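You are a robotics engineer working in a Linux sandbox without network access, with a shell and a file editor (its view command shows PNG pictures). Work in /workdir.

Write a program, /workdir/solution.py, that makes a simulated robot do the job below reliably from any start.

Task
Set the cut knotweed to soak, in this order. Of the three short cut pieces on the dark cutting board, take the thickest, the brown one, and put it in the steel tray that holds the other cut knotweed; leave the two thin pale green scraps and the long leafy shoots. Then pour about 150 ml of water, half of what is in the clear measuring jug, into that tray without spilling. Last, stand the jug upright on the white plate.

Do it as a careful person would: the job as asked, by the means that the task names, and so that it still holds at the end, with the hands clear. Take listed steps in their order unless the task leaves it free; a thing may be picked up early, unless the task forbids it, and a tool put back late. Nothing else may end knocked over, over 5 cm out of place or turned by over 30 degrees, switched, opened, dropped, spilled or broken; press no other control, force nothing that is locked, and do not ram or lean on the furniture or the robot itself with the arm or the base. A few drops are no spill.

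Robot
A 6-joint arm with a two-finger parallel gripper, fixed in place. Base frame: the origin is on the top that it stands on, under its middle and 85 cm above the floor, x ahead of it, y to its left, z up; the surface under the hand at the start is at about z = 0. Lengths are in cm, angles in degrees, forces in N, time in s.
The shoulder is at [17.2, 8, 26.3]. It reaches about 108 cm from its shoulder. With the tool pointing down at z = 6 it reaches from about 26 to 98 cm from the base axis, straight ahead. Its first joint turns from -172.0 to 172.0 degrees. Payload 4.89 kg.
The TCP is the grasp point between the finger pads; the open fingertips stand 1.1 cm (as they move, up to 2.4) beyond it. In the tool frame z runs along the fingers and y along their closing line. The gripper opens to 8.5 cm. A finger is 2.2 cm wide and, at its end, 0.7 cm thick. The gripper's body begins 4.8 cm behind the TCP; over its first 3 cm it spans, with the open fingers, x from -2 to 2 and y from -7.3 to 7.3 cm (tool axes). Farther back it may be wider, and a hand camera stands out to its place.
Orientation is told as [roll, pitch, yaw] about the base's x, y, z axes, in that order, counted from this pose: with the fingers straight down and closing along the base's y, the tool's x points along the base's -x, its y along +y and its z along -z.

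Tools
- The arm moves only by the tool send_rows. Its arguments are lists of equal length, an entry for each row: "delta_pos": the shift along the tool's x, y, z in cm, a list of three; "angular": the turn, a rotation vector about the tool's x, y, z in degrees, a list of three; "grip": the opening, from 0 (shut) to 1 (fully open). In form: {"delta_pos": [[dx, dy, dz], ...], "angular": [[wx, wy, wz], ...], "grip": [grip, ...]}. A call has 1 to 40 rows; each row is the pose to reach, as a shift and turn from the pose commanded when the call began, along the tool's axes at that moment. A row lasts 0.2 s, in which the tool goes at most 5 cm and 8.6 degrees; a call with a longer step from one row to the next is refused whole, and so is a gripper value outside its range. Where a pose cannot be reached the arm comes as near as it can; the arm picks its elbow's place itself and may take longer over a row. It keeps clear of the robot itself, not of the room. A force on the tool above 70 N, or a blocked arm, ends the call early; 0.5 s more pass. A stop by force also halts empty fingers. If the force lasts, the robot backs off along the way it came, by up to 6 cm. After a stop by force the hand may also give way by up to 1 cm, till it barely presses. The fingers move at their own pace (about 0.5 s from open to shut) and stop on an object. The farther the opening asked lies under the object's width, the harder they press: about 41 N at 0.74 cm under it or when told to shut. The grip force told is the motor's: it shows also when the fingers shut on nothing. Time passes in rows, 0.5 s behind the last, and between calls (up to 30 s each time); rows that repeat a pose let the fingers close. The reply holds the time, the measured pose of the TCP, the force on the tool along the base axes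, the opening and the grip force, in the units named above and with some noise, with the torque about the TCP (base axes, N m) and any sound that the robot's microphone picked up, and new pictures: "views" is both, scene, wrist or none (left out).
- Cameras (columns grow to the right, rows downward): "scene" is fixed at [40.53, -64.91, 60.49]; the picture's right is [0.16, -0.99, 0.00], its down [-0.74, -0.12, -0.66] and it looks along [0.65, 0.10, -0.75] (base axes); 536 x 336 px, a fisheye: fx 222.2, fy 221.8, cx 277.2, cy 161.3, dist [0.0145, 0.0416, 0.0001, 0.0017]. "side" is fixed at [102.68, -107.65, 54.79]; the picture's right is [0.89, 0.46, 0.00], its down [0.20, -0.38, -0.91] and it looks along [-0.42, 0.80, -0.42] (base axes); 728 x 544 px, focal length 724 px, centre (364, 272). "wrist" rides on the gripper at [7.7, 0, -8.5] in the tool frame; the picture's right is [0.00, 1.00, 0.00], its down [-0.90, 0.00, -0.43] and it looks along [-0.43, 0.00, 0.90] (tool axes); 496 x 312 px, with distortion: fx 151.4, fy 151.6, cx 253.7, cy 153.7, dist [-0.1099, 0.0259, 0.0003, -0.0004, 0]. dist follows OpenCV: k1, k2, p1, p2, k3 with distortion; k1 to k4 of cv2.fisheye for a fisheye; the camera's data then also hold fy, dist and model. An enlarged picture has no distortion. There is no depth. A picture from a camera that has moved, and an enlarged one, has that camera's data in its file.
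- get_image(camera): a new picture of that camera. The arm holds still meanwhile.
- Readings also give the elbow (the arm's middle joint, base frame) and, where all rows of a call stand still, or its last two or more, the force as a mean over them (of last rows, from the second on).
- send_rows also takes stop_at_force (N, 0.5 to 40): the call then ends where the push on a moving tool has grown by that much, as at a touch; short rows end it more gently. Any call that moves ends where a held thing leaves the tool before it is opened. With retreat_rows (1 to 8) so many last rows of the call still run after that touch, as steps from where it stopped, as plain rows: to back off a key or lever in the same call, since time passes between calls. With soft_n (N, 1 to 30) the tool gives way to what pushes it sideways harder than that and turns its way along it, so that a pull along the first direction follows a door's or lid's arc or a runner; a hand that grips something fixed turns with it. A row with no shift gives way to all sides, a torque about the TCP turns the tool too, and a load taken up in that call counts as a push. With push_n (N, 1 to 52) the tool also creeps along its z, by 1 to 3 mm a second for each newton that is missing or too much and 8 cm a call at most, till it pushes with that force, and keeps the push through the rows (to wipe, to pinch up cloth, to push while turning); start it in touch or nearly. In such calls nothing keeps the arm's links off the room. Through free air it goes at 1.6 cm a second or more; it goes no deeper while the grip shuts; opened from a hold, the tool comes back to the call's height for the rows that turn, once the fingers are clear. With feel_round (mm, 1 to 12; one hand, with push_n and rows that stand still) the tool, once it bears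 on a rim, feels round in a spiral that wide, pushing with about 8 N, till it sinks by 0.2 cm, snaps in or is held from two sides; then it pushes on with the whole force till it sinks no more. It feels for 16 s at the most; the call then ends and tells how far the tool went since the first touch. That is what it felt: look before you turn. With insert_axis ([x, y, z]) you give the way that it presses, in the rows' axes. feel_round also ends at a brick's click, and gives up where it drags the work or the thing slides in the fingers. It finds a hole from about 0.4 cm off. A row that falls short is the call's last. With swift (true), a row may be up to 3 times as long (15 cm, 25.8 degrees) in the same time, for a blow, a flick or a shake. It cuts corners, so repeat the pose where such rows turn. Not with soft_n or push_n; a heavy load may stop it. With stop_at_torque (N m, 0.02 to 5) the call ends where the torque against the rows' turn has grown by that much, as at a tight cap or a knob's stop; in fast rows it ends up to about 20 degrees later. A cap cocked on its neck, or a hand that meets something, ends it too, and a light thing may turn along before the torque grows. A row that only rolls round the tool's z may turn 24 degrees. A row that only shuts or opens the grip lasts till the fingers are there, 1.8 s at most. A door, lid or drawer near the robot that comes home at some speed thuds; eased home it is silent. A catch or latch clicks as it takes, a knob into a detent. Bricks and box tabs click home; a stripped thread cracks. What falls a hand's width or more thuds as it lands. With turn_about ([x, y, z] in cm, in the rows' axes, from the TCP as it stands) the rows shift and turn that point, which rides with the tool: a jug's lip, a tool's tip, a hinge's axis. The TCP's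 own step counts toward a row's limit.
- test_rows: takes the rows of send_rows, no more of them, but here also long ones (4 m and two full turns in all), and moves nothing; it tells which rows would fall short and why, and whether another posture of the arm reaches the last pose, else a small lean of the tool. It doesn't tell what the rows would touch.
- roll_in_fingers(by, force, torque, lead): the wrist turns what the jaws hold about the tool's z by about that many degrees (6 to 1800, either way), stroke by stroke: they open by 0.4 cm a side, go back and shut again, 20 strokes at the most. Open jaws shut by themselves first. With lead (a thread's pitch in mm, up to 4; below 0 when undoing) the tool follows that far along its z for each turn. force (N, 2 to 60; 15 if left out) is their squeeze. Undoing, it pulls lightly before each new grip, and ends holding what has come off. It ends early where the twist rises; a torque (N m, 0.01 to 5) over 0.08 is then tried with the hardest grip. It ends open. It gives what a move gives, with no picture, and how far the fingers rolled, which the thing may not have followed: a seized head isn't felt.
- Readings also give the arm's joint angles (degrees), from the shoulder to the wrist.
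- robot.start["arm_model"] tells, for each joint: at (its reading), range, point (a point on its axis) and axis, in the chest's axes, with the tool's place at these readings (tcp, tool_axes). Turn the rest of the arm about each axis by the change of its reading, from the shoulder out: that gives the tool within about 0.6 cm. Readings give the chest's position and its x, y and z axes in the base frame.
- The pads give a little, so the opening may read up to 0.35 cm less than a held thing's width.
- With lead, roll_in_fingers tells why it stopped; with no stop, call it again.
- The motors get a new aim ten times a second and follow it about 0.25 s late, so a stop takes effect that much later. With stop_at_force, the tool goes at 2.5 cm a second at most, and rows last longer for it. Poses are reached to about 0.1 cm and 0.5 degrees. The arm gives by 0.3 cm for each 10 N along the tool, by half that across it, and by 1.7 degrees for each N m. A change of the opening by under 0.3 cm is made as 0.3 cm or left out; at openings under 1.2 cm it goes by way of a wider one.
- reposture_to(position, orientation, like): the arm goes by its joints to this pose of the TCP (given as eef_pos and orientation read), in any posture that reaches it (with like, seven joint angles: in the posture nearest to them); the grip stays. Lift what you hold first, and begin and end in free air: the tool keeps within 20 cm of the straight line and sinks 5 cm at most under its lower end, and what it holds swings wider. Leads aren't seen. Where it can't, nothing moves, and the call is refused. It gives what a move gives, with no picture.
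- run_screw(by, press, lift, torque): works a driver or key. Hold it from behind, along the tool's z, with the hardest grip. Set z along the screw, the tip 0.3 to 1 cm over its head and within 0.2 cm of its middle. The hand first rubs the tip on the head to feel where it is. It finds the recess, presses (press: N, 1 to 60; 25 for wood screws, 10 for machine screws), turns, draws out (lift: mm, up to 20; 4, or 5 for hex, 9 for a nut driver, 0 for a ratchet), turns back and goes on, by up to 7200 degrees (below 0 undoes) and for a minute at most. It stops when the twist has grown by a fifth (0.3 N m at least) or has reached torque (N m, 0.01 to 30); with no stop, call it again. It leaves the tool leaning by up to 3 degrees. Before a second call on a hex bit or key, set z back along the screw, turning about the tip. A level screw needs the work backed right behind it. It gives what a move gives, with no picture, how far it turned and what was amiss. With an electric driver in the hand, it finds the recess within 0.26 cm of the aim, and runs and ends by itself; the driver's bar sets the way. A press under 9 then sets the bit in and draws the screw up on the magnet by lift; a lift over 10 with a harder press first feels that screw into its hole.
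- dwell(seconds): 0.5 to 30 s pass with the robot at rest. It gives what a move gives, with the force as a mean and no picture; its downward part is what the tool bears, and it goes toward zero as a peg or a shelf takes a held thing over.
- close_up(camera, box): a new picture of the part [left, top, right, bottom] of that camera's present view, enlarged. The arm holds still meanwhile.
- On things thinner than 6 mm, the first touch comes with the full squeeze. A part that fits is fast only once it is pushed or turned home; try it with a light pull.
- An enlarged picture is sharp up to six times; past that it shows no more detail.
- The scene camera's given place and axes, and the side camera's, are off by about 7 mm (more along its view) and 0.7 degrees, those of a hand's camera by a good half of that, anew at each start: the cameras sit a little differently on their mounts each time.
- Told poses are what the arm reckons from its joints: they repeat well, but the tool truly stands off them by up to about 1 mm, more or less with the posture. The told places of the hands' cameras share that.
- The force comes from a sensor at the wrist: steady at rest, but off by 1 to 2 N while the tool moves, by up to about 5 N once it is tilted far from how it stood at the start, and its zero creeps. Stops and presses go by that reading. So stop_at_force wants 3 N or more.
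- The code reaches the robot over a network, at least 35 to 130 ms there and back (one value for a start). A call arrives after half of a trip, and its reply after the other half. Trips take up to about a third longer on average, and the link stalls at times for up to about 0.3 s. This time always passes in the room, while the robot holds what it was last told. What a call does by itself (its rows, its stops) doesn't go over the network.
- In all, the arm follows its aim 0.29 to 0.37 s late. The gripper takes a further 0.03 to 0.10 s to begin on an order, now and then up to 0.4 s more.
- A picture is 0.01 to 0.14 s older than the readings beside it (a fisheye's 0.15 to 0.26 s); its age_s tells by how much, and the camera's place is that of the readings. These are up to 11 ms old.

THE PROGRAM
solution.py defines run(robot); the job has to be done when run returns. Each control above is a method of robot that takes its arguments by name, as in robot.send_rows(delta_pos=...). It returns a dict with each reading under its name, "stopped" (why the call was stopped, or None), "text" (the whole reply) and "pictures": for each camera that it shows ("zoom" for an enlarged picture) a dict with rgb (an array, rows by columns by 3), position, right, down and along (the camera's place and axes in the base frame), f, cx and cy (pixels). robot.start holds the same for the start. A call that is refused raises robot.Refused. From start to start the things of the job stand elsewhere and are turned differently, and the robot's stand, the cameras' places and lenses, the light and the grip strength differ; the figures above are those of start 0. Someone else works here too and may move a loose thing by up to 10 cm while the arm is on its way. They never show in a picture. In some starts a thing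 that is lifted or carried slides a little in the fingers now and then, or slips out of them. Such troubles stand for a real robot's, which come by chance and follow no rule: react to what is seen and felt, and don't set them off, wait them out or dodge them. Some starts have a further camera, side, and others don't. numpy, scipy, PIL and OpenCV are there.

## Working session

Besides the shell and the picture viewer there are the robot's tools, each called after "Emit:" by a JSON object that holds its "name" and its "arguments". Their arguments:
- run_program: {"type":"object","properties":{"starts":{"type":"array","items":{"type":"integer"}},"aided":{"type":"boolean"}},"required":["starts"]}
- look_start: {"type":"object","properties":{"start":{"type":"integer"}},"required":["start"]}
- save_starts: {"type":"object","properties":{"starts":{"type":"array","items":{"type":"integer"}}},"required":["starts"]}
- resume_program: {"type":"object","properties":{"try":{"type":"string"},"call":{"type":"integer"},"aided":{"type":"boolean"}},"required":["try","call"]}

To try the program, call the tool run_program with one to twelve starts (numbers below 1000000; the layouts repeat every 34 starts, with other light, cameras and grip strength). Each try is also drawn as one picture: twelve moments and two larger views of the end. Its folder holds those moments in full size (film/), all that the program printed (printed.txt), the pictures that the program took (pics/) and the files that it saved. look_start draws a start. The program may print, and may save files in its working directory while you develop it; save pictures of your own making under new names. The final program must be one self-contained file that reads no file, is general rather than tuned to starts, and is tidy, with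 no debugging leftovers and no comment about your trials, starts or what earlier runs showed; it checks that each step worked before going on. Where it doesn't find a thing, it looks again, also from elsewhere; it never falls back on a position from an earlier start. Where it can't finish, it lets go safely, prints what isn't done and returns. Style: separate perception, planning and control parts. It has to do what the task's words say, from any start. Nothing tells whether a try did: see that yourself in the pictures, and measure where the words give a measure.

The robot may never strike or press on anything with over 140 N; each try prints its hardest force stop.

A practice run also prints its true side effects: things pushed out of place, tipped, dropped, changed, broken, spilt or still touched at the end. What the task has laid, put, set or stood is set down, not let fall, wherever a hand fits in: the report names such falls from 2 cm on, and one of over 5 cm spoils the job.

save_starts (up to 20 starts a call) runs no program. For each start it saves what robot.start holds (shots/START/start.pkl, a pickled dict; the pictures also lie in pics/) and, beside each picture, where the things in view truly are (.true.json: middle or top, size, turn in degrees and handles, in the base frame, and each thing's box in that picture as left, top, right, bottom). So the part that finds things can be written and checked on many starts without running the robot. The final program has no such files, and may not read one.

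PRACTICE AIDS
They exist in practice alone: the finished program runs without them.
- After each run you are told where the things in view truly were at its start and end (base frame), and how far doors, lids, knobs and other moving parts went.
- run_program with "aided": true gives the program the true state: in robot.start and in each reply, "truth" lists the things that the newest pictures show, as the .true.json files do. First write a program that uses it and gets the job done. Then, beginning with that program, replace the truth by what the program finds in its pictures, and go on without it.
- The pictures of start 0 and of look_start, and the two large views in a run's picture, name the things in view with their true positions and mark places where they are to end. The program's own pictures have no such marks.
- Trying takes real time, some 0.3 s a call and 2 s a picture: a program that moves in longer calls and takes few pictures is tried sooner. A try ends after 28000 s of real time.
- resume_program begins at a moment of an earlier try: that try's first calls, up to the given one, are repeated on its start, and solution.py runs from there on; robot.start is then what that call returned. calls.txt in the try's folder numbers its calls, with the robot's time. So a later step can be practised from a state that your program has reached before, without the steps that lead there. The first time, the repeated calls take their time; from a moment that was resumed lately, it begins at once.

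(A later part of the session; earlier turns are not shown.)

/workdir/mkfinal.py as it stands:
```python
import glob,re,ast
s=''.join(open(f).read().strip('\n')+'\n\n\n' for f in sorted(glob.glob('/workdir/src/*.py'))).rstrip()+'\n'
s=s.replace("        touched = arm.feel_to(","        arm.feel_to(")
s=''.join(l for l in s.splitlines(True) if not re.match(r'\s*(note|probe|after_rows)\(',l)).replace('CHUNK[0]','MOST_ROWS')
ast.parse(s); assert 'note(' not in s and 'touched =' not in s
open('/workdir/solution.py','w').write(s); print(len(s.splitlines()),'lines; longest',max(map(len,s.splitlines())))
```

Emit:
{"name": "run_program", "arguments": {"starts": [57,58,59,60,61,62,63,64,65,66,67,68]}}

```text
start 57: the program ran to its end; ended at 176 s after 76 calls; force stops 0; side effects: none; picture: runs/022_start57/film.png
truly, at the start (base frame, cm): knotweed piece middle [69.3, -35.3, 2.6], turned 102.0 degrees; steel tray middle [82.6, -6.6, 2.6], turned -52.0 degrees; measuring jug middle [74.4, -75.5, 7.3], turned 41.0 degrees; side plate middle [53.8, -54.8, 1.0], turned -133.0 degrees; leafy tip of the stout knotweed shoot middle [58.7, -4.5, 2.8], turned 134.0 degrees; leafy tip of the slender knotweed shoot middle [62.7, -8.2, 3.4], turned 159.0 degrees; sixth length of the stout knotweed shoot middle [62.0, -8.9, 2.6], turned 136.0 degrees; fifth length of the stout knotweed shoot middle [65.6, -12.2, 2.7], turned 140.0 degrees; fifth length of the split knotweed shoot middle [65.1, -2.9, 2.4], turned 113.0 degrees; fourth length of the split knotweed shoot middle [66.9, -5.9, 2.5], turned 123.0 degrees; fifth length of the slender knotweed shoot middle [67.5, -11.3, 2.5], turned 135.0 degrees; leafy tip of the split knotweed shoot middle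 [63.8, 1.6, 2.9], turned 112.0 degrees; fourth length of the stout knotweed shoot middle [69.0, -15.3, 2.8], turned 133.0 degrees; fourth length of the slender knotweed shoot middle [69.6, -13.4, 2.5], turned 135.0 degrees; third length of the split knotweed shoot middle [70.5, -10.5, 2.6], turned 131.0 degrees; thin knotweed offcut middle [65.3, -23.9, 2.3], turned 126.0 degrees
truly, at the end (base frame, cm): knotweed piece middle [81.8, -0.6, 1.6], turned 52.0 degrees; steel tray middle [82.6, -6.5, 2.6], turned -52.0 degrees; measuring jug middle [54.6, -53.8, 7.9], turned 34.0 degrees; side plate middle [53.8, -54.8, 1.0], turned -133.0 degrees; thin knotweed offcut middle [65.3, -23.9, 2.3], turned 126.0 degrees; knotweed stub middle [69.5, -25.7, 2.3], turned 143.0 degrees
truly, parts that move: induction plate heat dial turns from 210 (shut) to 0 (open) degrees: 210 at the start, 210 to 210 on the way, 210 at the end
Done. About 152 ml are left in the jug.

start 58: the program ran to its end; ended at 216 s after 95 calls; force stops 0; side effects: none; picture: runs/022_start58/film.png
truly, at the start (base frame, cm): knotweed piece middle [56.3, -21.1, 2.6], turned -22.0 degrees; steel tray middle [79.0, -3.1, 2.6], turned -53.0 degrees; measuring jug middle [65.8, -64.5, 7.3], turned 116.0 degrees; side plate middle [34.7, -34.6, 1.0], turned -33.0 degrees; thin knotweed offcut middle [61.8, -20.4, 2.3], turned 126.0 degrees; knotweed stub middle [65.9, -22.2, 2.3], turned 143.0 degrees; third length of the stout knotweed shoot middle [68.8, -15.7, 2.8], turned 130.0 degrees; fourth length of the stout knotweed shoot middle [65.5, -11.8, 2.8], turned 133.0 degrees; second length of the stout knotweed shoot middle [72.1, -19.9, 2.8], turned 127.0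 degrees; cutting board middle [64.4, -14.2, 1.0], turned -51.0 degrees; fifth length of the stout knotweed shoot middle [62.1, -8.7, 2.7], turned 140.0 degrees; third length of the slender knotweed shoot middle [69.1, -13.3, 2.6], turned 130.0 degrees; leafy tip of the slender knotweed shoot middle [59.1, -4.7, 3.4], turned 159.0 degrees; fourth length of the slender knotweed shoot middle [66.0, -9.9, 2.5], turned 135.0 degrees; second length of the slender knotweed shoot middle [73.2, -18.1, 2.7], turned 131.0 degrees; sixth length of the stout knotweed shoot middle [58.5, -5.4, 2.6], turned 136.0 degrees
truly, at the end (base frame, cm): knotweed piece middle [79.4, 1.8, 1.6], turned 38.0 degrees; steel tray middle [79.1, -3.0, 2.6], turned -52.0 degrees; measuring jug middle [35.7, -33.7, 7.9], turned 9.0 degrees; side plate middle [34.7, -34.6, 1.0], turned -33.0 degrees; thin knotweed offcut middle [61.8, -20.4, 2.3], turned 126.0 degrees; knotweed stub middle [65.9, -22.2, 2.3], turned 143.0 degrees; sixth length of the stout knotweed shoot middle [58.5, -5.4, 2.6], turned 136.0 degrees; leafy tip of the slender knotweed shoot middle [59.1, -4.7, 3.4], turned 159.0 degrees; fifth length of the stout knotweed shoot middle [62.1, -8.7, 2.7], turned 140.0 degrees; cutting board middle [64.4, -14.2, 1.0], turned -51.0 degrees; leafy tip of the stout knotweed shoot middle [55.1, -1.0, 2.8], turned 134.0 degrees; fourth length of the stout knotweed shoot middle [65.5, -11.8, 2.8], turned 133.0 degrees; third length of the stout knotweed shoot middle [68.8, -15.7, 2.8], turned 130.0 degrees; third length of the slender knotweed shoot middle [69.1, -13.3, 2.6], turned 130.0 degrees
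truly, parts that move: induction plate heat dial turns from 210 (shut) to 0 (open) degrees: 210 at the start, 210 to 210 on the way, 210 at the end
Done. About 144 ml are left in the jug.

start 59: the program ran to its end; ended at 222 s after 95 calls; force stops 0; side effects: none; picture: runs/022_start59/film.png
truly, at the start (base frame, cm): knotweed piece middle [75.7, -30.7, 2.6], turned 123.0 degrees; steel tray middle [82.6, -6.6, 2.6], turned -52.0 degrees; measuring jug middle [71.4, -72.5, 7.3], turned -112.0 degrees; side plate middle [43.0, -46.5, 1.0], turned 49.0 degrees; dish cloth middle [46.2, 21.5, 1.2], its own corners [[45.7, 31.4, 0.1], [53.9, 22.8, 2.3], [55.4, 17.3, 0.1], [43.9, 20.2, 1.2]], 50% lying open; leafy tip of the split knotweed shoot middle [63.8, 1.6, 2.9], turned 112.0 degrees; leafy tip of the stout knotweed shoot middle [58.7, -4.5, 2.8], turned 134.0 degrees; fifth length of the split knotweed shoot middle [65.1, -2.9, 2.4], turned 113.0 degrees; kitchen scale middle [28.3, 10.6, 0.9], turned -45.0 degrees; leafy tip of the slender knotweed shoot middle [62.7, -8.2, 3.4], turned 159.0 degrees; sixth length of the stout knotweed shoot middle [62.0, -8.9, 2.6], turned 136.0 degrees; kitchen scale tare button middle [26.1, 0.6, 1.9], slid to -0.0 (shut 0.0, open 0.2); fourth length of the split knotweed shoot middle [66.9, -5.9, 2.5], turned 123.0 degrees; fifth length of the stout knotweed shoot middle [65.6, -12.2, 2.7], turned 140.0 degrees; third length of the split knotweed shoot middle [70.5, -10.5, 2.6], turned 131.0 degrees; food waste caddy handle middle [17.3, 30.7, 11.5], turned to -94.0 degrees (shut -94.0, open 94.0)
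truly, at the end (base frame, cm): knotweed piece middle [83.0, -2.4, 1.6], turned 39.0 degrees; steel tray middle [82.6, -6.5, 2.6], turned -52.0 degrees; measuring jug middle [44.4, -46.0, 7.9], turned 27.0 degrees; side plate middle [43.0, -46.5, 1.0], turned 49.0 degrees; thin knotweed offcut middle [65.3, -23.9, 2.3], turned 126.0 degrees; knotweed stub middle [69.5, -25.7, 2.3], turned 143.0 degrees
truly, parts that move: kitchen scale tare button slides from 0 (shut) to 2 (open) mm: -0 at the start, -0 to -0 on the way, -0 at the end; food waste caddy handle turns from -94 (shut) to 94 (open) degrees: -94 at the start, -94 to -94 on the way, -94 at the end; induction plate heat dial turns from 210 (shut) to 0 (open) degrees: 210 at the start, 210 to 210 on the way, 210 at the end
Done. About 147 ml are left in the jug.

start 60: the program ran to its end; ended at 222 s after 95 calls; force stops 0; side effects: none; picture: runs/022_start60/film.png
truly, at the start (base frame, cm): knotweed piece middle [58.1, -22.5, 2.6], turned -41.0 degrees; steel tray middle [79.0, -3.0, 2.6], turned -52.0 degrees; measuring jug middle [72.5, -66.3, 7.3], turned -130.0 degrees; side plate middle [50.4, -44.5, 1.0], turned 83.0 degrees; leafy tip of the slender knotweed shoot middle [59.1, -4.7, 3.4], turned 159.0 degrees; fifth length of the split knotweed shoot middle [61.6, 0.7, 2.4], turned 113.0 degrees; leafy tip of the stout knotweed shoot middle [55.1, -1.0, 2.8], turned 134.0 degrees; leafy tip of the split knotweed shoot middle [60.2, 5.1, 2.9], turned 112.0 degrees; sixth length of the stout knotweed shoot middle [58.5, -5.4, 2.6], turned 136.0 degrees; fourth length of the split knotweed shoot middle [63.3, -2.4, 2.5], turned 123.0 degrees; sixth length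 of the slender knotweed shoot middle [62.3, -6.5, 2.6], turned 152.0 degrees; fifth length of the stout knotweed shoot middle [62.1, -8.7, 2.7], turned 140.0 degrees; fifth length of the slender knotweed shoot middle [63.9, -7.7, 2.5], turned 135.0 degrees; third length of the split knotweed shoot middle [67.0, -7.0, 2.6], turned 131.0 degrees; fourth length of the slender knotweed shoot middle [66.0, -9.9, 2.5], turned 135.0 degrees; fourth length of the stout knotweed shoot middle [65.5, -11.8, 2.8], turned 133.0 degrees
truly, at the end (base frame, cm): knotweed piece middle [79.5, 1.9, 1.5], turned 38.0 degrees; steel tray middle [79.1, -3.0, 2.6], turned -52.0 degrees; measuring jug middle [51.7, -43.7, 7.9], turned 39.0 degrees; side plate middle [50.4, -44.5, 1.0], turned 83.0 degrees; thin knotweed offcut middle [61.8, -20.4, 2.3], turned 126.0 degrees; knotweed stub middle [65.9, -22.1, 2.3], turned 143.0 degrees; second length of the stout knotweed shoot middle [72.1, -19.8, 2.8], turned 127.0 degrees; cutting board middle [64.4, -14.2, 1.0], turned -51.0 degrees; third length of the stout knotweed shoot middle [68.8, -15.7, 2.8], turned 130.0 degrees; fourth length of the stout knotweed shoot middle [65.5, -11.8, 2.8], turned 133.0 degrees; butt end of the stout knotweed shoot middle [77.3, -25.1, 2.8], turned 141.0 degrees; second length of the slender knotweed shoot middle [73.2, -18.1, 2.7], turned 131.0 degrees; fifth length of the stout knotweed shoot middle [62.1, -8.7, 2.7], turned 140.0 degrees; third length of the slender knotweed shoot middle [69.1, -13.3, 2.6], turned 130.0 degrees
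truly, parts that move: induction plate heat dial turns from 210 (shut) to 0 (open) degrees: 210 at the start, 210 to 210 on the way, 210 at the end
Done. About 150 ml are left in the jug.

start 61: the program ran to its end; ended at 227 s after 95 calls; force stops 0; side effects: none; picture: runs/022_start61/film.png
truly, at the start (base frame, cm): knotweed piece middle [46.2, -8.5, 2.6], turned -11.0 degrees; steel tray middle [79.0, -3.0, 2.6], turned -52.0 degrees; measuring jug middle [69.3, -70.1, 7.3], turned -86.0 degrees; side plate middle [35.9, -35.4, 1.0], turned -125.0 degrees; thin knotweed offcut middle [61.8, -20.4, 2.3], turned 126.0 degrees; knotweed stub middle [65.9, -22.1, 2.3], turned 143.0 degrees
truly, at the end (base frame, cm): knotweed piece middle [79.6, 1.9, 1.5], turned 38.0 degrees; steel tray middle [79.1, -3.0, 2.6], turned -52.0 degrees; measuring jug middle [36.9, -34.9, 7.9], turned 14.0 degrees; side plate middle [35.9, -35.4, 1.0], turned -125.0 degrees; thin knotweed offcut middle [61.8, -20.4, 2.3], turned 126.0 degrees; knotweed stub middle [65.9, -22.1, 2.3], turned 143.0 degrees; sixth length of the stout knotweed shoot middle [58.5, -5.4, 2.6], turned 136.0 degrees; leafy tip of the slender knotweed shoot middle [59.1, -4.7, 3.4], turned 159.0 degrees; fifth length of the stout knotweed shoot middle [62.1, -8.7, 2.7], turned 140.0 degrees; cutting board middle [64.4, -14.2, 1.0], turned -51.0 degrees; fourth length of the stout knotweed shoot middle [65.5, -11.8, 2.8], turned 133.0 degrees; leafy tip of the stout knotweed shoot middle [55.1, -1.0, 2.8], turned 134.0 degrees; sixth length of the slender knotweed shoot middle [62.3, -6.5, 2.6], turned 152.0 degrees; third length of the stout knotweed shoot middle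 [68.8, -15.7, 2.8], turned 130.0 degrees; fifth length of the slender knotweed shoot middle [63.9, -7.7, 2.5], turned 135.0 degrees; fourth length of the slender knotweed shoot middle [66.0, -9.9, 2.5], turned 135.0 degrees
truly, parts that move: induction plate heat dial turns from 210 (shut) to 0 (open) degrees: 210 at the start, 210 to 210 on the way, 210 at the end; top larder cabinet drawer slides from 0 (shut) to 495 (open) mm: 0 at the start, 0 to 0 on the way, 0 at the end
Done. About 154 ml are left in the jug.

start 62: the program ran to its end; ended at 218 s after 94 calls; force stops 0; side effects: none; picture: runs/022_start62/film.png
truly, at the start (base frame, cm): knotweed piece middle [53.4, -17.6, 2.6], turned 58.0 degrees; steel tray middle [82.6, -6.6, 2.6], turned -53.0 degrees; measuring jug middle [64.3, -64.3, 7.3], turned -45.0 degrees; side plate middle [38.0, -35.2, 1.0], turned -46.0 degrees
truly, at the end (base frame, cm): knotweed piece middle [83.3, -2.1, 1.5], turned 36.0 degrees; steel tray middle [82.6, -6.6, 2.6], turned -52.0 degrees; measuring jug middle [39.5, -35.2, 7.9], turned 15.0 degrees; side plate middle [38.0, -35.2, 1.0], turned -46.0 degrees; thin knotweed offcut middle [65.3, -23.9, 2.3], turned 126.0 degrees
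truly, parts that move: induction plate heat dial turns from 210 (shut) to 0 (open) degrees: 210 at the start, 210 to 210 on the way, 210 at the end; kitchen scale tare button slides from 0 (shut) to 2 (open) mm: -0 at the start, -0 to -0 on the way, -0 at the end
Done. About 159 ml are left in the jug.

start 63: the program ran to its end; ended at 218 s after 94 calls; force stops 0; side effects: none; picture: runs/022_start63/film.png
truly, at the start (base frame, cm): knotweed piece middle [77.1, -35.5, 2.6], turned -154.0 degrees; steel tray middle [82.6, -6.6, 2.6], turned -53.0 degrees; measuring jug middle [76.5, -65.7, 7.3], turned -145.0 degrees; side plate middle [48.6, -41.6, 1.0], turned -53.0 degrees; thin knotweed offcut middle [65.3, -23.9, 2.3], turned 126.0 degrees
truly, at the end (base frame, cm): knotweed piece middle [83.0, -1.9, 1.5], turned -138.0 degrees; steel tray middle [82.6, -6.6, 2.6], turned -52.0 degrees; measuring jug middle [49.8, -40.8, 7.9], turned 39.0 degrees; side plate middle [48.6, -41.6, 1.0], turned -53.0 degrees; thin knotweed offcut middle [65.3, -23.9, 2.3], turned 126.0 degrees; knotweed stub middle [69.5, -25.7, 2.3], turned 143.0 degrees; cutting board middle [68.0, -17.7, 1.0], turned -51.0 degrees; fifth length of the stout knotweed shoot middle [65.6, -12.2, 2.7], turned 140.0 degrees; fourth length of the stout knotweed shoot middle [69.0, -15.4, 2.8], turned 133.0 degrees; third length of the stout knotweed shoot middle [72.3, -19.2, 2.8], turned 130.0 degrees; sixth length of the stout knotweed shoot middle [62.0, -8.9, 2.6], turned 136.0 degrees; leafy tip of the slender knotweed shoot middle [62.7, -8.2, 3.4], turned 159.0 degrees; second length of the stout knotweed shoot middle [75.6, -23.4, 2.8], turned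 127.0 degrees; sixth length of the slender knotweed shoot middle [65.8, -10.0, 2.6], turned 152.0 degrees; fourth length of the slender knotweed shoot middle [69.6, -13.4, 2.5], turned 135.0 degrees; fifth length of the slender knotweed shoot middle [67.5, -11.3, 2.5], turned 135.0 degrees
truly, parts that move: induction plate heat dial turns from 210 (shut) to 0 (open) degrees: 210 at the start, 210 to 210 on the way, 210 at the end
Done. About 145 ml are left in the jug.

start 64: the program ran to its end; ended at 218 s after 94 calls; force stops 0; side effects: none; picture: runs/022_start64/film.png
truly, at the start (base frame, cm): knotweed piece middle [69.8, -36.3, 2.6], turned 28.0 degrees; steel tray middle [79.0, -3.1, 2.6], turned -53.0 degrees; measuring jug middle [60.3, -52.2, 7.3], turned -72.0 degrees; side plate middle [42.1, -36.5, 1.0], turned 144.0 degrees; dish cloth middle [42.7, 25.0, 1.2], its own corners [[42.2, 34.9, 0.1], [50.4, 26.3, 2.3], [51.9, 20.9, 0.1], [40.4, 23.7, 1.2]], 50% lying open; leafy tip of the split knotweed shoot middle [60.2, 5.1, 2.9], turned 112.0 degrees; leafy tip of the stout knotweed shoot middle [55.1, -1.0, 2.8], turned 134.0 degrees; fifth length of the split knotweed shoot middle [61.6, 0.6, 2.4], turned 113.0 degrees; leafy tip of the slender knotweed shoot middle [59.1, -4.7, 3.4], turned 159.0 degrees; kitchen scale middle [24.7, 14.1, 0.9], turned -45.0 degrees; sixth length of the stout knotweed shoot middle [58.5, -5.4, 2.6], turned 136.0 degrees; fourth length of the split knotweed shoot middle [63.3, -2.4, 2.5], turned 123.0 degrees; dial middle [46.7, 50.9, 9.4], turned to 0.0 degrees (shut 0.0, open 355.0); kitchen scale tare button middle [22.6, 4.2, 1.9], slid to -0.0 (shut 0.0, open 0.2);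 fifth length of the stout knotweed shoot middle [62.1, -8.7, 2.7], turned 140.0 degrees; kitchen timer middle [46.7, 50.9, 6.3], turned -45.0 degrees
truly, at the end (base frame, cm): knotweed piece middle [79.9, 0.9, 1.5], turned 40.0 degrees; steel tray middle [79.1, -3.0, 2.6], turned -52.0 degrees; measuring jug middle [43.3, -36.3, 7.9], turned 21.0 degrees; side plate middle [42.1, -36.5, 1.0], turned 145.0 degrees; thin knotweed offcut middle [61.8, -20.4, 2.3], turned 126.0 degrees; knotweed stub middle [65.9, -22.2, 2.3], turned 143.0 degrees; cutting board middle [64.4, -14.2, 1.0], turned -51.0 degrees
truly, parts that move: dial turns from 0 (shut) to 355 (open) degrees: 0 at the start, 0 to 0 on the way, 0 at the end; kitchen scale tare button slides from 0 (shut) to 2 (open) mm: -0 at the start, -0 to -0 on the way, -0 at the end; induction plate heat dial turns from 210 (shut) to 0 (open) degrees: 210 at the start, 210 to 210 on the way, 210 at the end
Done. About 145 ml are left in the jug.

start 65: the program ran to its end; ended at 218 s after 95 calls; force stops 0; side effects: none; picture: runs/022_start65/film.png
truly, at the start (base frame, cm): knotweed piece middle [69.2, -28.1, 2.6], turned 1.0 degrees; steel tray middle [79.0, -3.1, 2.6], turned -53.0 degrees; measuring jug middle [69.1, -59.4, 7.3], turned 131.0 degrees; side plate middle [37.0, -33.6, 1.0], turned 120.0 degrees; leafy tip of the split knotweed shoot middle [60.2, 5.1, 2.9], turned 112.0 degrees; fifth length of the split knotweed shoot middle [61.6, 0.6, 2.4], turned 113.0 degrees; leafy tip of the stout knotweed shoot middle [55.1, -1.0, 2.8], turned 134.0 degrees; leafy tip of the slender knotweed shoot middle [59.1, -4.7, 3.4], turned 159.0 degrees; dish cloth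 middle [42.7, 25.0, 1.2], its own corners [[42.2, 34.9, 0.1], [50.4, 26.3, 2.3], [51.9, 20.9, 0.1], [40.4, 23.7, 1.2]], 50% lying open; fourth length of the split knotweed shoot middle [63.3, -2.4, 2.5], turned 123.0 degrees; sixth length of the stout knotweed shoot middle [58.5, -5.4, 2.6], turned 136.0 degrees; sixth length of the slender knotweed shoot middle [62.3, -6.5, 2.6], turned 152.0 degrees; fifth length of the stout knotweed shoot middle [62.1, -8.7, 2.7], turned 140.0 degrees; fifth length of the slender knotweed shoot middle [63.9, -7.8, 2.5], turned 135.0 degrees; third length of the split knotweed shoot middle [67.0, -7.0, 2.6], turned 131.0 degrees; fourth length of the slender knotweed shoot middle [66.0, -9.9, 2.5], turned 135.0 degrees
truly, at the end (base frame, cm): knotweed piece middle [80.0, 1.3, 1.5], turned 41.0 degrees; steel tray middle [79.1, -3.0, 2.6], turned -52.0 degrees; measuring jug middle [38.4, -33.5, 7.9], turned 11.0 degrees; side plate middle [37.0, -33.6, 1.0], turned 120.0 degrees; thin knotweed offcut middle [61.8, -20.4, 2.3], turned 126.0 degrees; knotweed stub middle [65.9, -22.2, 2.3], turned 143.0 degrees; sixth length of the stout knotweed shoot middle [58.5, -5.4, 2.6], turned 136.0 degrees; leafy tip of the slender knotweed shoot middle [59.1, -4.7, 3.4], turned 159.0 degrees; fifth length of the stout knotweed shoot middle [62.1, -8.7, 2.7], turned 140.0 degrees; cutting board middle [64.4, -14.2, 1.0], turned -51.0 degrees; leafy tip of the stout knotweed shoot middle [55.1, -1.0, 2.8], turned 134.0 degrees; fourth length of the stout knotweed shoot middle [65.5, -11.8, 2.8], turned 133.0 degrees; sixth length of the slender knotweed shoot middle [62.3, -6.5, 2.6], turned 152.0 degrees; fifth length of the slender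 knotweed shoot middle [63.9, -7.8, 2.5], turned 135.0 degrees; third length of the stout knotweed shoot middle [68.8, -15.7, 2.8], turned 130.0 degrees; fourth length of the slender knotweed shoot middle [66.0, -9.9, 2.5], turned 135.0 degrees
truly, parts that move: induction plate heat dial turns from 210 (shut) to 0 (open) degrees: 210 at the start, 210 to 210 on the way, 210 at the end
Done. About 157 ml are left in the jug.

start 66: the program ran to its end; ended at 179 s after 76 calls; force stops 0; side effects: none; picture: runs/022_start66/film.png
truly, at the start (base frame, cm): knotweed piece middle [55.9, -17.3, 2.6], turned -34.0 degrees; steel tray middle [79.0, -3.0, 2.6], turned -52.0 degrees; measuring jug middle [69.5, -70.6, 7.3], turned 35.0 degrees; side plate middle [47.0, -46.2, 1.0], turned 129.0 degrees; thin knotweed offcut middle [61.8, -20.4, 2.3], turned 126.0 degrees; knotweed stub middle [65.9, -22.1, 2.3], turned 143.0 degrees; cutting board middle [64.4, -14.2, 1.0], turned -51.0 degrees; fifth length of the stout knotweed shoot middle [62.1, -8.7, 2.7], turned 140.0 degrees; fourth length of the stout knotweed shoot middle [65.5, -11.8, 2.8], turned 133.0 degrees; third length of the stout knotweed shoot middle [68.8, -15.6, 2.8], turned 130.0 degrees; sixth length of the stout knotweed shoot middle [58.5, -5.4, 2.6], turned 136.0 degrees; leafy tip of the slender knotweed shoot middle [59.1, -4.7, 3.4], turned 159.0 degrees
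truly, at the end (base frame, cm): knotweed piece middle [79.1, 0.8, 1.7], turned 28.0 degrees; steel tray middle [79.1, -3.0, 2.6], turned -52.0 degrees; measuring jug middle [48.2, -45.6, 7.9], turned 30.0 degrees; side plate middle [47.0, -46.2, 1.0], turned 129.0 degrees; thin knotweed offcut middle [61.8, -20.4, 2.3], turned 126.0 degrees; knotweed stub middle [65.9, -22.1, 2.3], turned 143.0 degrees
truly, parts that move: induction plate heat dial turns from 210 (shut) to 0 (open) degrees: 210 at the start, 210 to 210 on the way, 210 at the end
Done. About 149 ml are left in the jug.

start 67: the program ran to its end; ended at 295 s after 126 calls; force stops 0; side effects: none; picture: runs/022_start67/film.png
truly, at the start (base frame, cm): knotweed piece middle [54.6, -11.0, 2.6], turned -175.0 degrees; steel tray middle [82.6, -6.6, 2.6], turned -52.0 degrees; measuring jug middle [71.3, -61.8, 7.3], turned -161.0 degrees; side plate middle [40.0, -44.0, 1.0], turned 46.0 degrees
truly, at the end (base frame, cm): knotweed piece middle [82.6, 0.0, 1.4], turned -142.0 degrees; steel tray middle [82.6, -6.5, 2.6], turned -52.0 degrees; measuring jug middle [41.4, -43.4, 7.9], turned 23.0 degrees; side plate middle [40.0, -44.0, 1.0], turned 46.0 degrees; thin knotweed offcut middle [65.3, -23.9, 2.3], turned 126.0 degrees
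truly, parts that move: induction plate heat dial turns from 210 (shut) to 0 (open) degrees: 210 at the start, 210 to 210 on the way, 210 at the end
Done. About 155 ml are left in the jug.

start 68: the program ran to its end; ended at 225 s after 95 calls; force stops 0; side effects: none; picture: runs/022_start68/film.png
truly, at the start (base frame, cm): knotweed piece middle [71.9, -26.2, 2.6], turned -68.0 degrees; steel tray middle [75.5, 0.5, 2.6], turned -52.0 degrees; measuring jug middle [71.5, -68.4, 7.3], turned -130.0 degrees; side plate middle [42.2, -41.0, 1.0], turned 87.0 degrees; thin knotweed offcut middle [58.2, -16.8, 2.3], turned 126.0 degrees; knotweed stub middle [62.4, -18.6, 2.3], turned 143.0 degrees; cutting board middle [60.9, -10.6, 1.0], turned -51.0 degrees; fourth length of the stout knotweed shoot middle [61.9, -8.3, 2.8], turned 133.0 degrees; third length of the stout knotweed shoot middle [65.3, -12.1, 2.8], turned 130.0 degrees; fifth length of the stout knotweed shoot middle [58.5, -5.1, 2.7], turned 140.0 degrees; second length of the stout knotweed shoot middle [68.5, -16.3, 2.8], turned 127.0 degrees; sixth length of the stout knotweed shoot middle [55.0, -1.8, 2.6], turned 136.0 degrees
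truly, at the end (base frame, cm): knotweed piece middle [75.9, 5.3, 1.6], turned -142.0 degrees; steel tray middle [75.5, 0.5, 2.6], turned -52.0 degrees; measuring jug middle [43.2, -40.3, 7.9], turned 19.0 degrees; side plate middle [42.2, -41.0, 1.0], turned 87.0 degrees; thin knotweed offcut middle [58.2, -16.8, 2.3], turned 126.0 degrees; knotweed stub middle [62.4, -18.6, 2.3], turned 143.0 degrees; cutting board middle [60.9, -10.6, 1.0], turned -51.0 degrees
truly, parts that move: induction plate heat dial turns from 210 (shut) to 0 (open) degrees: 210 at the start, 210 to 210 on the way, 210 at the end
Done. About 152 ml are left in the jug.
```

```bash
cd /workdir && wc -l solution.py && cp solution.py /tmp/sol_before.py && python3 mkfinal.py && cmp solution.py /tmp/sol_before.py && echo same; grep -n -i -E "open\(|pickle|truth|debug|start ?[0-9]|trial|note\(|probe" solution.py | head; ls runs | tail -15; cat runs/022_start67/printed.txt; cat runs/022_start67/calls.txt | cut -c1-150
```

```text
1663 solution.py
1663 lines; longest 108
same
226:        def misses(trial):
228:                view.set_mount(trial)
231:        def cost(trial):
232:            return np.r_[misses(trial).ravel(), 0.03 * trial]
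302:def scores_of(score, trials):
303:    return np.concatenate([score(trials[k:k + 1000]) for k in range(0, len(trials), 1000)])
317:            trials = best + moves * steps / 2 ** level
318:            values = score(trials)
320:            best, value = trials[top], float(values[top])
448:def jug_evidence(edges, trials, parts):
021_start41
021_start42
021_start45
022_start57
022_start58
022_start59
022_start60
022_start61
022_start62
022_start63
022_start64
022_start65
022_start66
022_start67
022_start68
Done. About 155 ml are left in the jug.
1 3.0 s send_rows
2 3.0 s get_image
3 5.3 s send_rows
4 5.4 s close_up
5 9.1 s send_rows
6 9.2 s close_up
7 11.4 s send_rows
8 11.4 s close_up
9 15.0 s send_rows
10 15.1 s close_up
11 20.5 s send_rows
12 22.0 s send_rows
13 22.1 s close_up
14 27.6 s send_rows
15 27.7 s close_up
16 30.1 s send_rows
17 31.6 s send_rows
18 31.7 s close_up
19 33.0 s send_rows
20 35.6 s send_rows
21 37.6 s send_rows
22 38.7 s send_rows
23 40.1 s send_rows
24 44.3 s send_rows
25 44.3 s get_image
26 46.1 s send_rows
27 48.8 s send_rows
28 50.7 s send_rows
29 52.5 s send_rows
30 54.0 s send_rows
31 55.6 s send_rows
32 55.9 s close_up
33 59.6 s send_rows
34 59.7 s get_image
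35 62.1 s send_rows
36 62.1 s get_image
37 64.5 s send_rows
38 64.5 s close_up
39 67.9 s send_rows
40 68.0 s close_up
41 70.3 s send_rows
42 70.4 s close_up
43 74.8 s send_rows
44 74.9 s get_image
45 76.8 s send_rows
46 80.7 s send_rows
47 83.1 s send_rows
48 84.8 s send_rows
49 87.0 s send_rows
50 95.8 s send_rows
51 98.1 s send_rows
52 101.1 s send_rows
53 103.5 s send_rows
54 105.7 s send_rows
55 106.8 s send_rows
56 110.3 s send_rows
57 110.4 s close_up
58 113.8 s send_rows
59 113.9 s close_up
60 116.2 s send_rows
61 116.3 s close_up
62 120.4 s send_rows
63 122.0 s reposture_to
64 124.9 s send_rows
65 126.3 s send_rows
66 126.3 s get_image
67 128.1 s send_rows
68 132.3 s send_rows
69 135.0 s send_rows
70 138.5 s send_rows
71 142.4 s send_rows
72 142.5 s get_image
73 143.8 s send_rows
74 147.6 s send_rows
75 150.3 s send_rows
76 154.8 s send_rows
77 157.0 s send_rows
78 159.3 s send_rows
79 160.8 s send_rows
80 164.1 s send_rows
81 165.6 s reposture_to
82 170.4 s send_rows
83 172.2 s send_rows
84 172.3 s close_up
85 175.9 s send_rows
86 175.9 s close_up
87 180.7 s send_rows
88 180.8 s close_up
89 184.1 s send_rows
90 184.2 s close_up
91 186.6 s send_rows
92 186.6 s close_up
93 190.8 s send_rows
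94 192.3 s reposture_to
95 195.2 s send_rows
96 196.6 s send_rows
97 196.7 s get_image
98 198.5 s send_rows
99 202.4 s send_rows
100 205.0 s send_rows
101 208.5 s send_rows
102 212.4 s send_rows
103 212.5 s get_image
104 220.7 s send_rows
105 229.7 s send_rows
106 234.6 s send_rows
107 240.2 s dwell
108 245.8 s send_rows
109 253.7 s send_rows
110 253.7 s get_image
111 259.9 s send_rows
112 262.5 s send_rows
113 266.5 s send_rows
114 268.8 s send_rows
115 271.0 s send_rows
116 272.6 s send_rows
117 276.9 s send_rows
118 278.5 s reposture_to
119 283.5 s send_rows
120 284.7 s send_rows
121 284.8 s close_up
122 289.9 s send_rows
123 290.0 s close_up
124 292.8 s send_rows
125 292.8 s close_up
126 294.6 s send_rows
```

View /workdir/runs/022_start67/film.png

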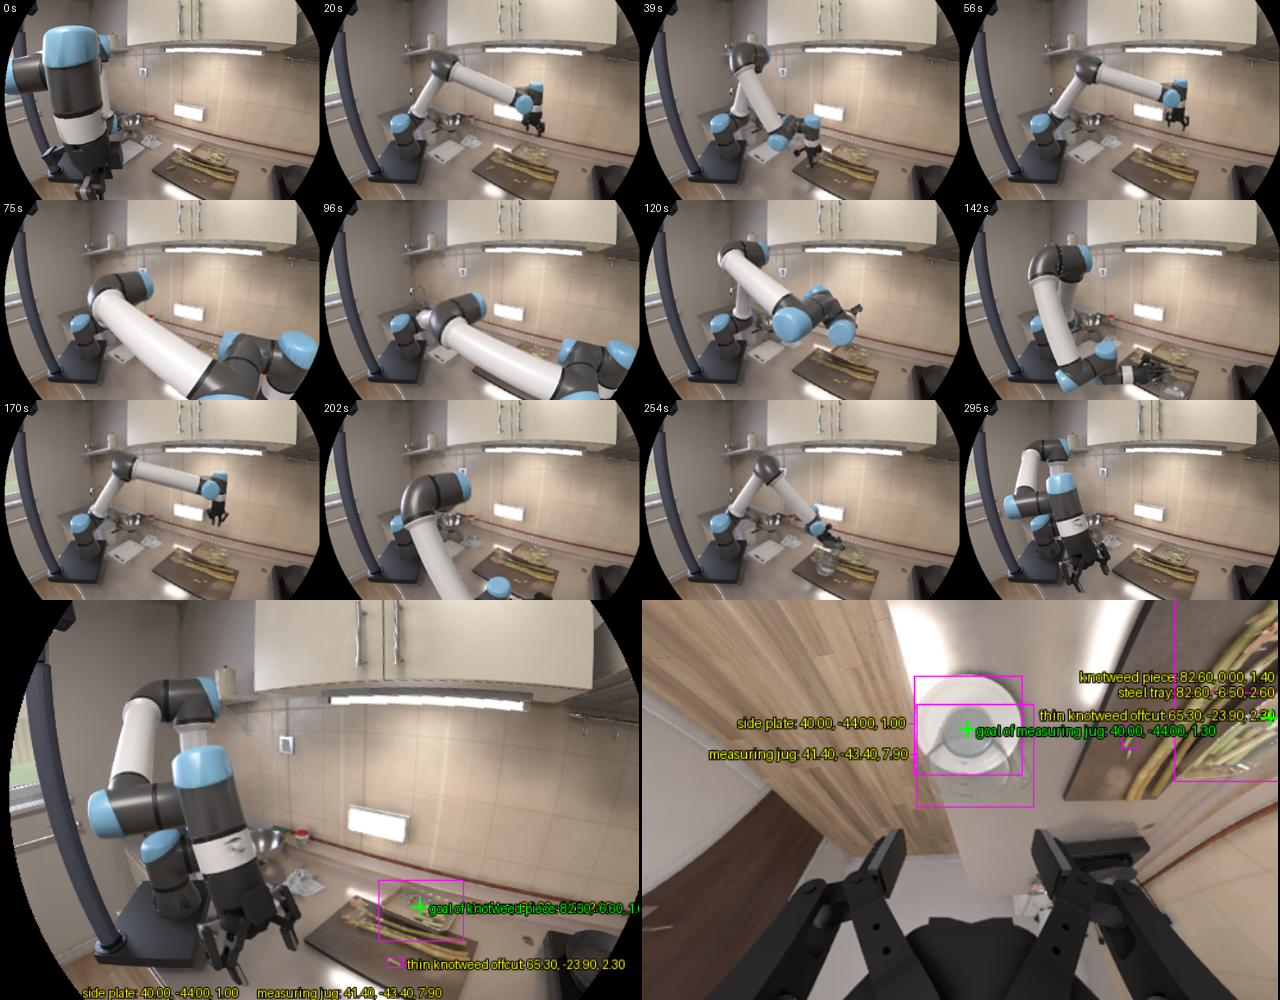

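```bash
cd /workdir && ls runs/022_start67 runs/022_start67/pics; ls src; grep -n "^def \|^class \|^    def " solution.py | sed -n 1,200p
```

```text
runs/022_start67:
calls.txt
film
film.png
pics
printed.txt
solution.py

runs/022_start67/pics:
000_scene.json
000_scene.png
000_side.json
000_side.png
000_wrist.json
000_wrist.png
002_wrist.json
002_wrist.png
005_zoom.json
005_zoom.png
007_zoom.json
007_zoom.png
010_zoom.json
010_zoom.png
012_zoom.json
012_zoom.png
016_zoom.json
016_zoom.png
019_zoom.json
019_zoom.png
022_zoom.json
022_zoom.png
032_wrist.json
032_wrist.png
040_zoom.json
040_zoom.png
043_wrist.json
043_wrist.png
046_wrist.json
046_wrist.png
048_zoom.json
048_zoom.png
051_zoom.json
051_zoom.png
053_zoom.json
053_zoom.png
056_wrist.json
056_wrist.png
074_zoom.json
074_zoom.png
077_zoom.json
077_zoom.png
079_zoom.json
079_zoom.png
085_wrist.json
085_wrist.png
094_wrist.json
094_wrist.png
109_zoom.json
109_zoom.png
111_zoom.json
111_zoom.png
114_zoom.json
114_zoom.png
116_zoom.json
116_zoom.png
118_zoom.json
118_zoom.png
124_wrist.json
124_wrist.png
131_wrist.json
131_wrist.png
141_wrist.json
141_wrist.png
154_zoom.json
154_zoom.png
156_zoom.json
156_zoom.png
158_zoom.json
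158_zoom.png
a_geometry.py
b1_calib.py
b2_edges.py
b3_jug.py
b4_things.py
c_kin.py
c_plan.py
d_control.py
e_job.py
22:def heading(angle):
28:def bearing(vector):
32:def wrap(angle):
36:def turn(axis, angle):
41:def from_rotvec(degrees):
45:def to_rotvec(matrix):
49:def tool_down(yaw):
54:def at_height(point, z):
58:def gap(a, b):
63:def circle(radius, z, count=120):
68:class View:
71:    def __init__(self, picture, mount=None, opening=8.5):
86:    def set_mount(self, mount):
90:    def in_frame(self, pose):
95:    def project(self, points):
106:    def rays(self, pixels):
118:    def clear(self, points):
128:    def sample(self, image, points):
135:class Map:
138:    def __init__(self, view, centre, half, z, scale):
146:    def point(self, pixels):
150:    def pixel(self, points):
158:def blur(image, sigma):
162:def grey(rgb):
166:def peak_offset(before, peak, after):
172:def match_patches(views, centre, z):
202:def ray_misses(views, pixels, used):
214:def calibrate_mount(views, centre):
243:class Edges:
246:    def __init__(self, view, fine=0.8, spread=1.3):
259:    def along(self, points, tangents):
270:def tangents_of(points, closed=True):
275:def rounded_rectangle(length, width, radius, spacing=0.5):
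284:def placed(points, poses):
293:def grid(*axes):
297:def around(middle, half, step):
302:def scores_of(score, trials):
306:def climb(score, start, steps, rounds=4):
326:def find_outline(view, outline, centre, half, yaws, count=4):
354:class Jug:
364:    def radius(cls, z):
368:    def rim(cls):
376:    def handle_line(cls):
386:    def handle_outline(cls, eyes):
399:    def side_outline(cls, eyes):
412:    def near_foot(cls, eyes):
418:    def water_line(cls, eyes, levels, spread):
426:    def volume(cls, level):
430:    def __init__(self, pose):
437:    def stands_like(self, other):
440:    def stood_at(self, foot, yaw):
444:    def rotations(poses):
448:def jug_evidence(edges, trials, parts):
471:def jug_score(edges, **weights):
472:    def score(trials):
478:def whole_jug_score(edges):
482:def fit_jug(edges, guess, foot, yaws):
500:def jug_stayed(view, jug):
506:def outline_score(edges, outline):
510:    def score(trials):
516:def brighter_inside(views, outline, pose, margin):
527:def yellowness(rgb):
533:class Board:
537:    def __init__(self, pose):
540:    def local(self, points):
543:    def outside(self, points):
549:def find_board(views, centre, half):
563:class Tray:
571:    def __init__(self, pose):
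578:    def rotations(poses):
581:    def floor_point(self, x, y):
584:    def local(self, points):
587:    def covers(self, points, margin=0.0):
592:def tray_score(edges):
596:    def score(trials):
603:def fit_tray(edges, guesses):
616:def tray_contents(view, tray):
624:def tray_stayed(view, tray):
631:class Plate:
636:def find_plate(views, centre, half):
649:def ring_mean(image, seen, inner, outer):
659:def spot_water(views, centre, half, allowed, count=3):
680:class Piece:
685:    def __init__(self, centre, yaw):
688:    def lies_like(self, other):
692:def piece_score(plane, plant):
701:    def score(trials):
709:def find_piece(view, centre, half, z, allowed):
740:def is_level(axes):
745:def solve_arm(position, axes):
768:def tool_pose_of(angles):
779:def reachable(position, axes, spare=1.0):
787:def yaw_and_lean(position, axes):
799:def path_between(start, end, step, turn_step, ease=False, pivot=np.zeros(3)):
815:def path_by_joints(first, last):
824:def raised(pose, height):
828:def backed(pose, distance):
832:def above(pose, height=TRAVEL_HEIGHT):
838:def route(start, goal):
853:def view_pose(target, azimuth, slant, distance):
866:def front_of(board):
875:def piece_grasp(piece, near_yaw):
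882:def piece_place(tray, contents, near_yaw):
899:def handle_grasp(foot, yaw):
906:def withdrawn(grasp):
911:def last_look(grasp):
916:def ahead_of(board, points):
921:def level_hand_fits(pose, board):
932:def can_take(grasp):
936:def handle_in_reach(foot, yaw, board):
941:def standing_yaw(foot, board):
948:def rim_grasp(foot, azimuth, lean, side):
955:def free_standing_places(jug, board, plate):
968:def rim_pinches(jug):
976:def plan_shift(jug, board, plate):
995:class Hold:
998:    def __init__(self, pose, jug):
1002:    def tool_pose(self, place, jug_axes, point=np.zeros(3)):
1007:    def upright(self, foot, yaw):
1010:    def jug_at(self, pose):
1020:def tilt_to_keep(volume):
1029:def pour_pose(hold, tray, yaw, tilt):
1038:def pour_yaw(hold, tray, board):
1048:def can_carry(hold, *stops):
1055:def outlook(hold, camera, outline, start, goal, board):
1088:class Trouble(Exception):
1092:class OutOfReach(Trouble):
1096:class Arm:
1099:    def __init__(self, robot):
1106:    def take_reading(self, reading):
1114:    def yaw(self):
1118:    def rows(start, path):
1126:    def follow(self, path, grips=None, **options):
1142:    def go(self, path, opening=None):
1148:    def move(self, pose, step=4.0, turn_step=8.0, opening=None, **shape):
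1151:    def rise_to(self, pose):
1155:    def swing_to(self, pose):
1171:    def cross_to(self, pose, opening):
1182:    def travel(self, pose, opening=FULL_OPENING):
1189:    def feel_to(self, pose, step, force=3.0):
1193:    def set_opening(self, *openings):
1198:    def rest(self, seconds):
1201:    def look(self):
1205:    def look_closely(self, target, radius):
1217:    def look_from(self, target, azimuth, slant, distance, radius=None):
1238:def in_reach(points):
1243:class Job:
1244:    def __init__(self, arm):
1256:    def survey(self):
1286:    def take_tray_from(self, views, aim):
1298:    def locate_tray(self, aim):
1307:    def relocate_tray(self):
1313:    def piece_in(self, view, centre, half):
1323:    def locate_piece(self):
1332:    def piece_is_in_tray(self):
1345:    def look_along_counter(self, more):
1353:    def views_around(self, place):
1361:    def jug_in(self, views, guess, yaws=np.arange(-180, 180, 2.0)):
1369:    def locate_jug(self):
1387:    def holds_piece(self):
1392:    def pick_piece(self, piece):
1418:    def carry_piece(self, pose):
1432:    def set_piece_down(self, pose):
1440:    def put_piece_back(self):
1444:    def put_piece_in_tray(self):
1467:    def holds_jug(self):
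1472:    def grip_jug(self, grasp, widths, is_sure):
1490:    def release_jug(self):
1495:    def carry_jug(self, foot, yaw, step=2.0):
1500:    def set_jug_down(self, foot, yaw):
1509:    def put_jug_back(self):
1516:    def shift_jug(self, is_sure):
1536:    def take_jug(self):
1549:    def look_on_the_way(self, outline, goal):
1559:    def tip_jug(self, yaw):
1568:    def pour_water(self):
1588:    def place_on_plate(self):
1596:    def stand_jug_on_plate(self):
1624:    def work(self):
1639:    def let_go(self):
1650:def run(robot):
```

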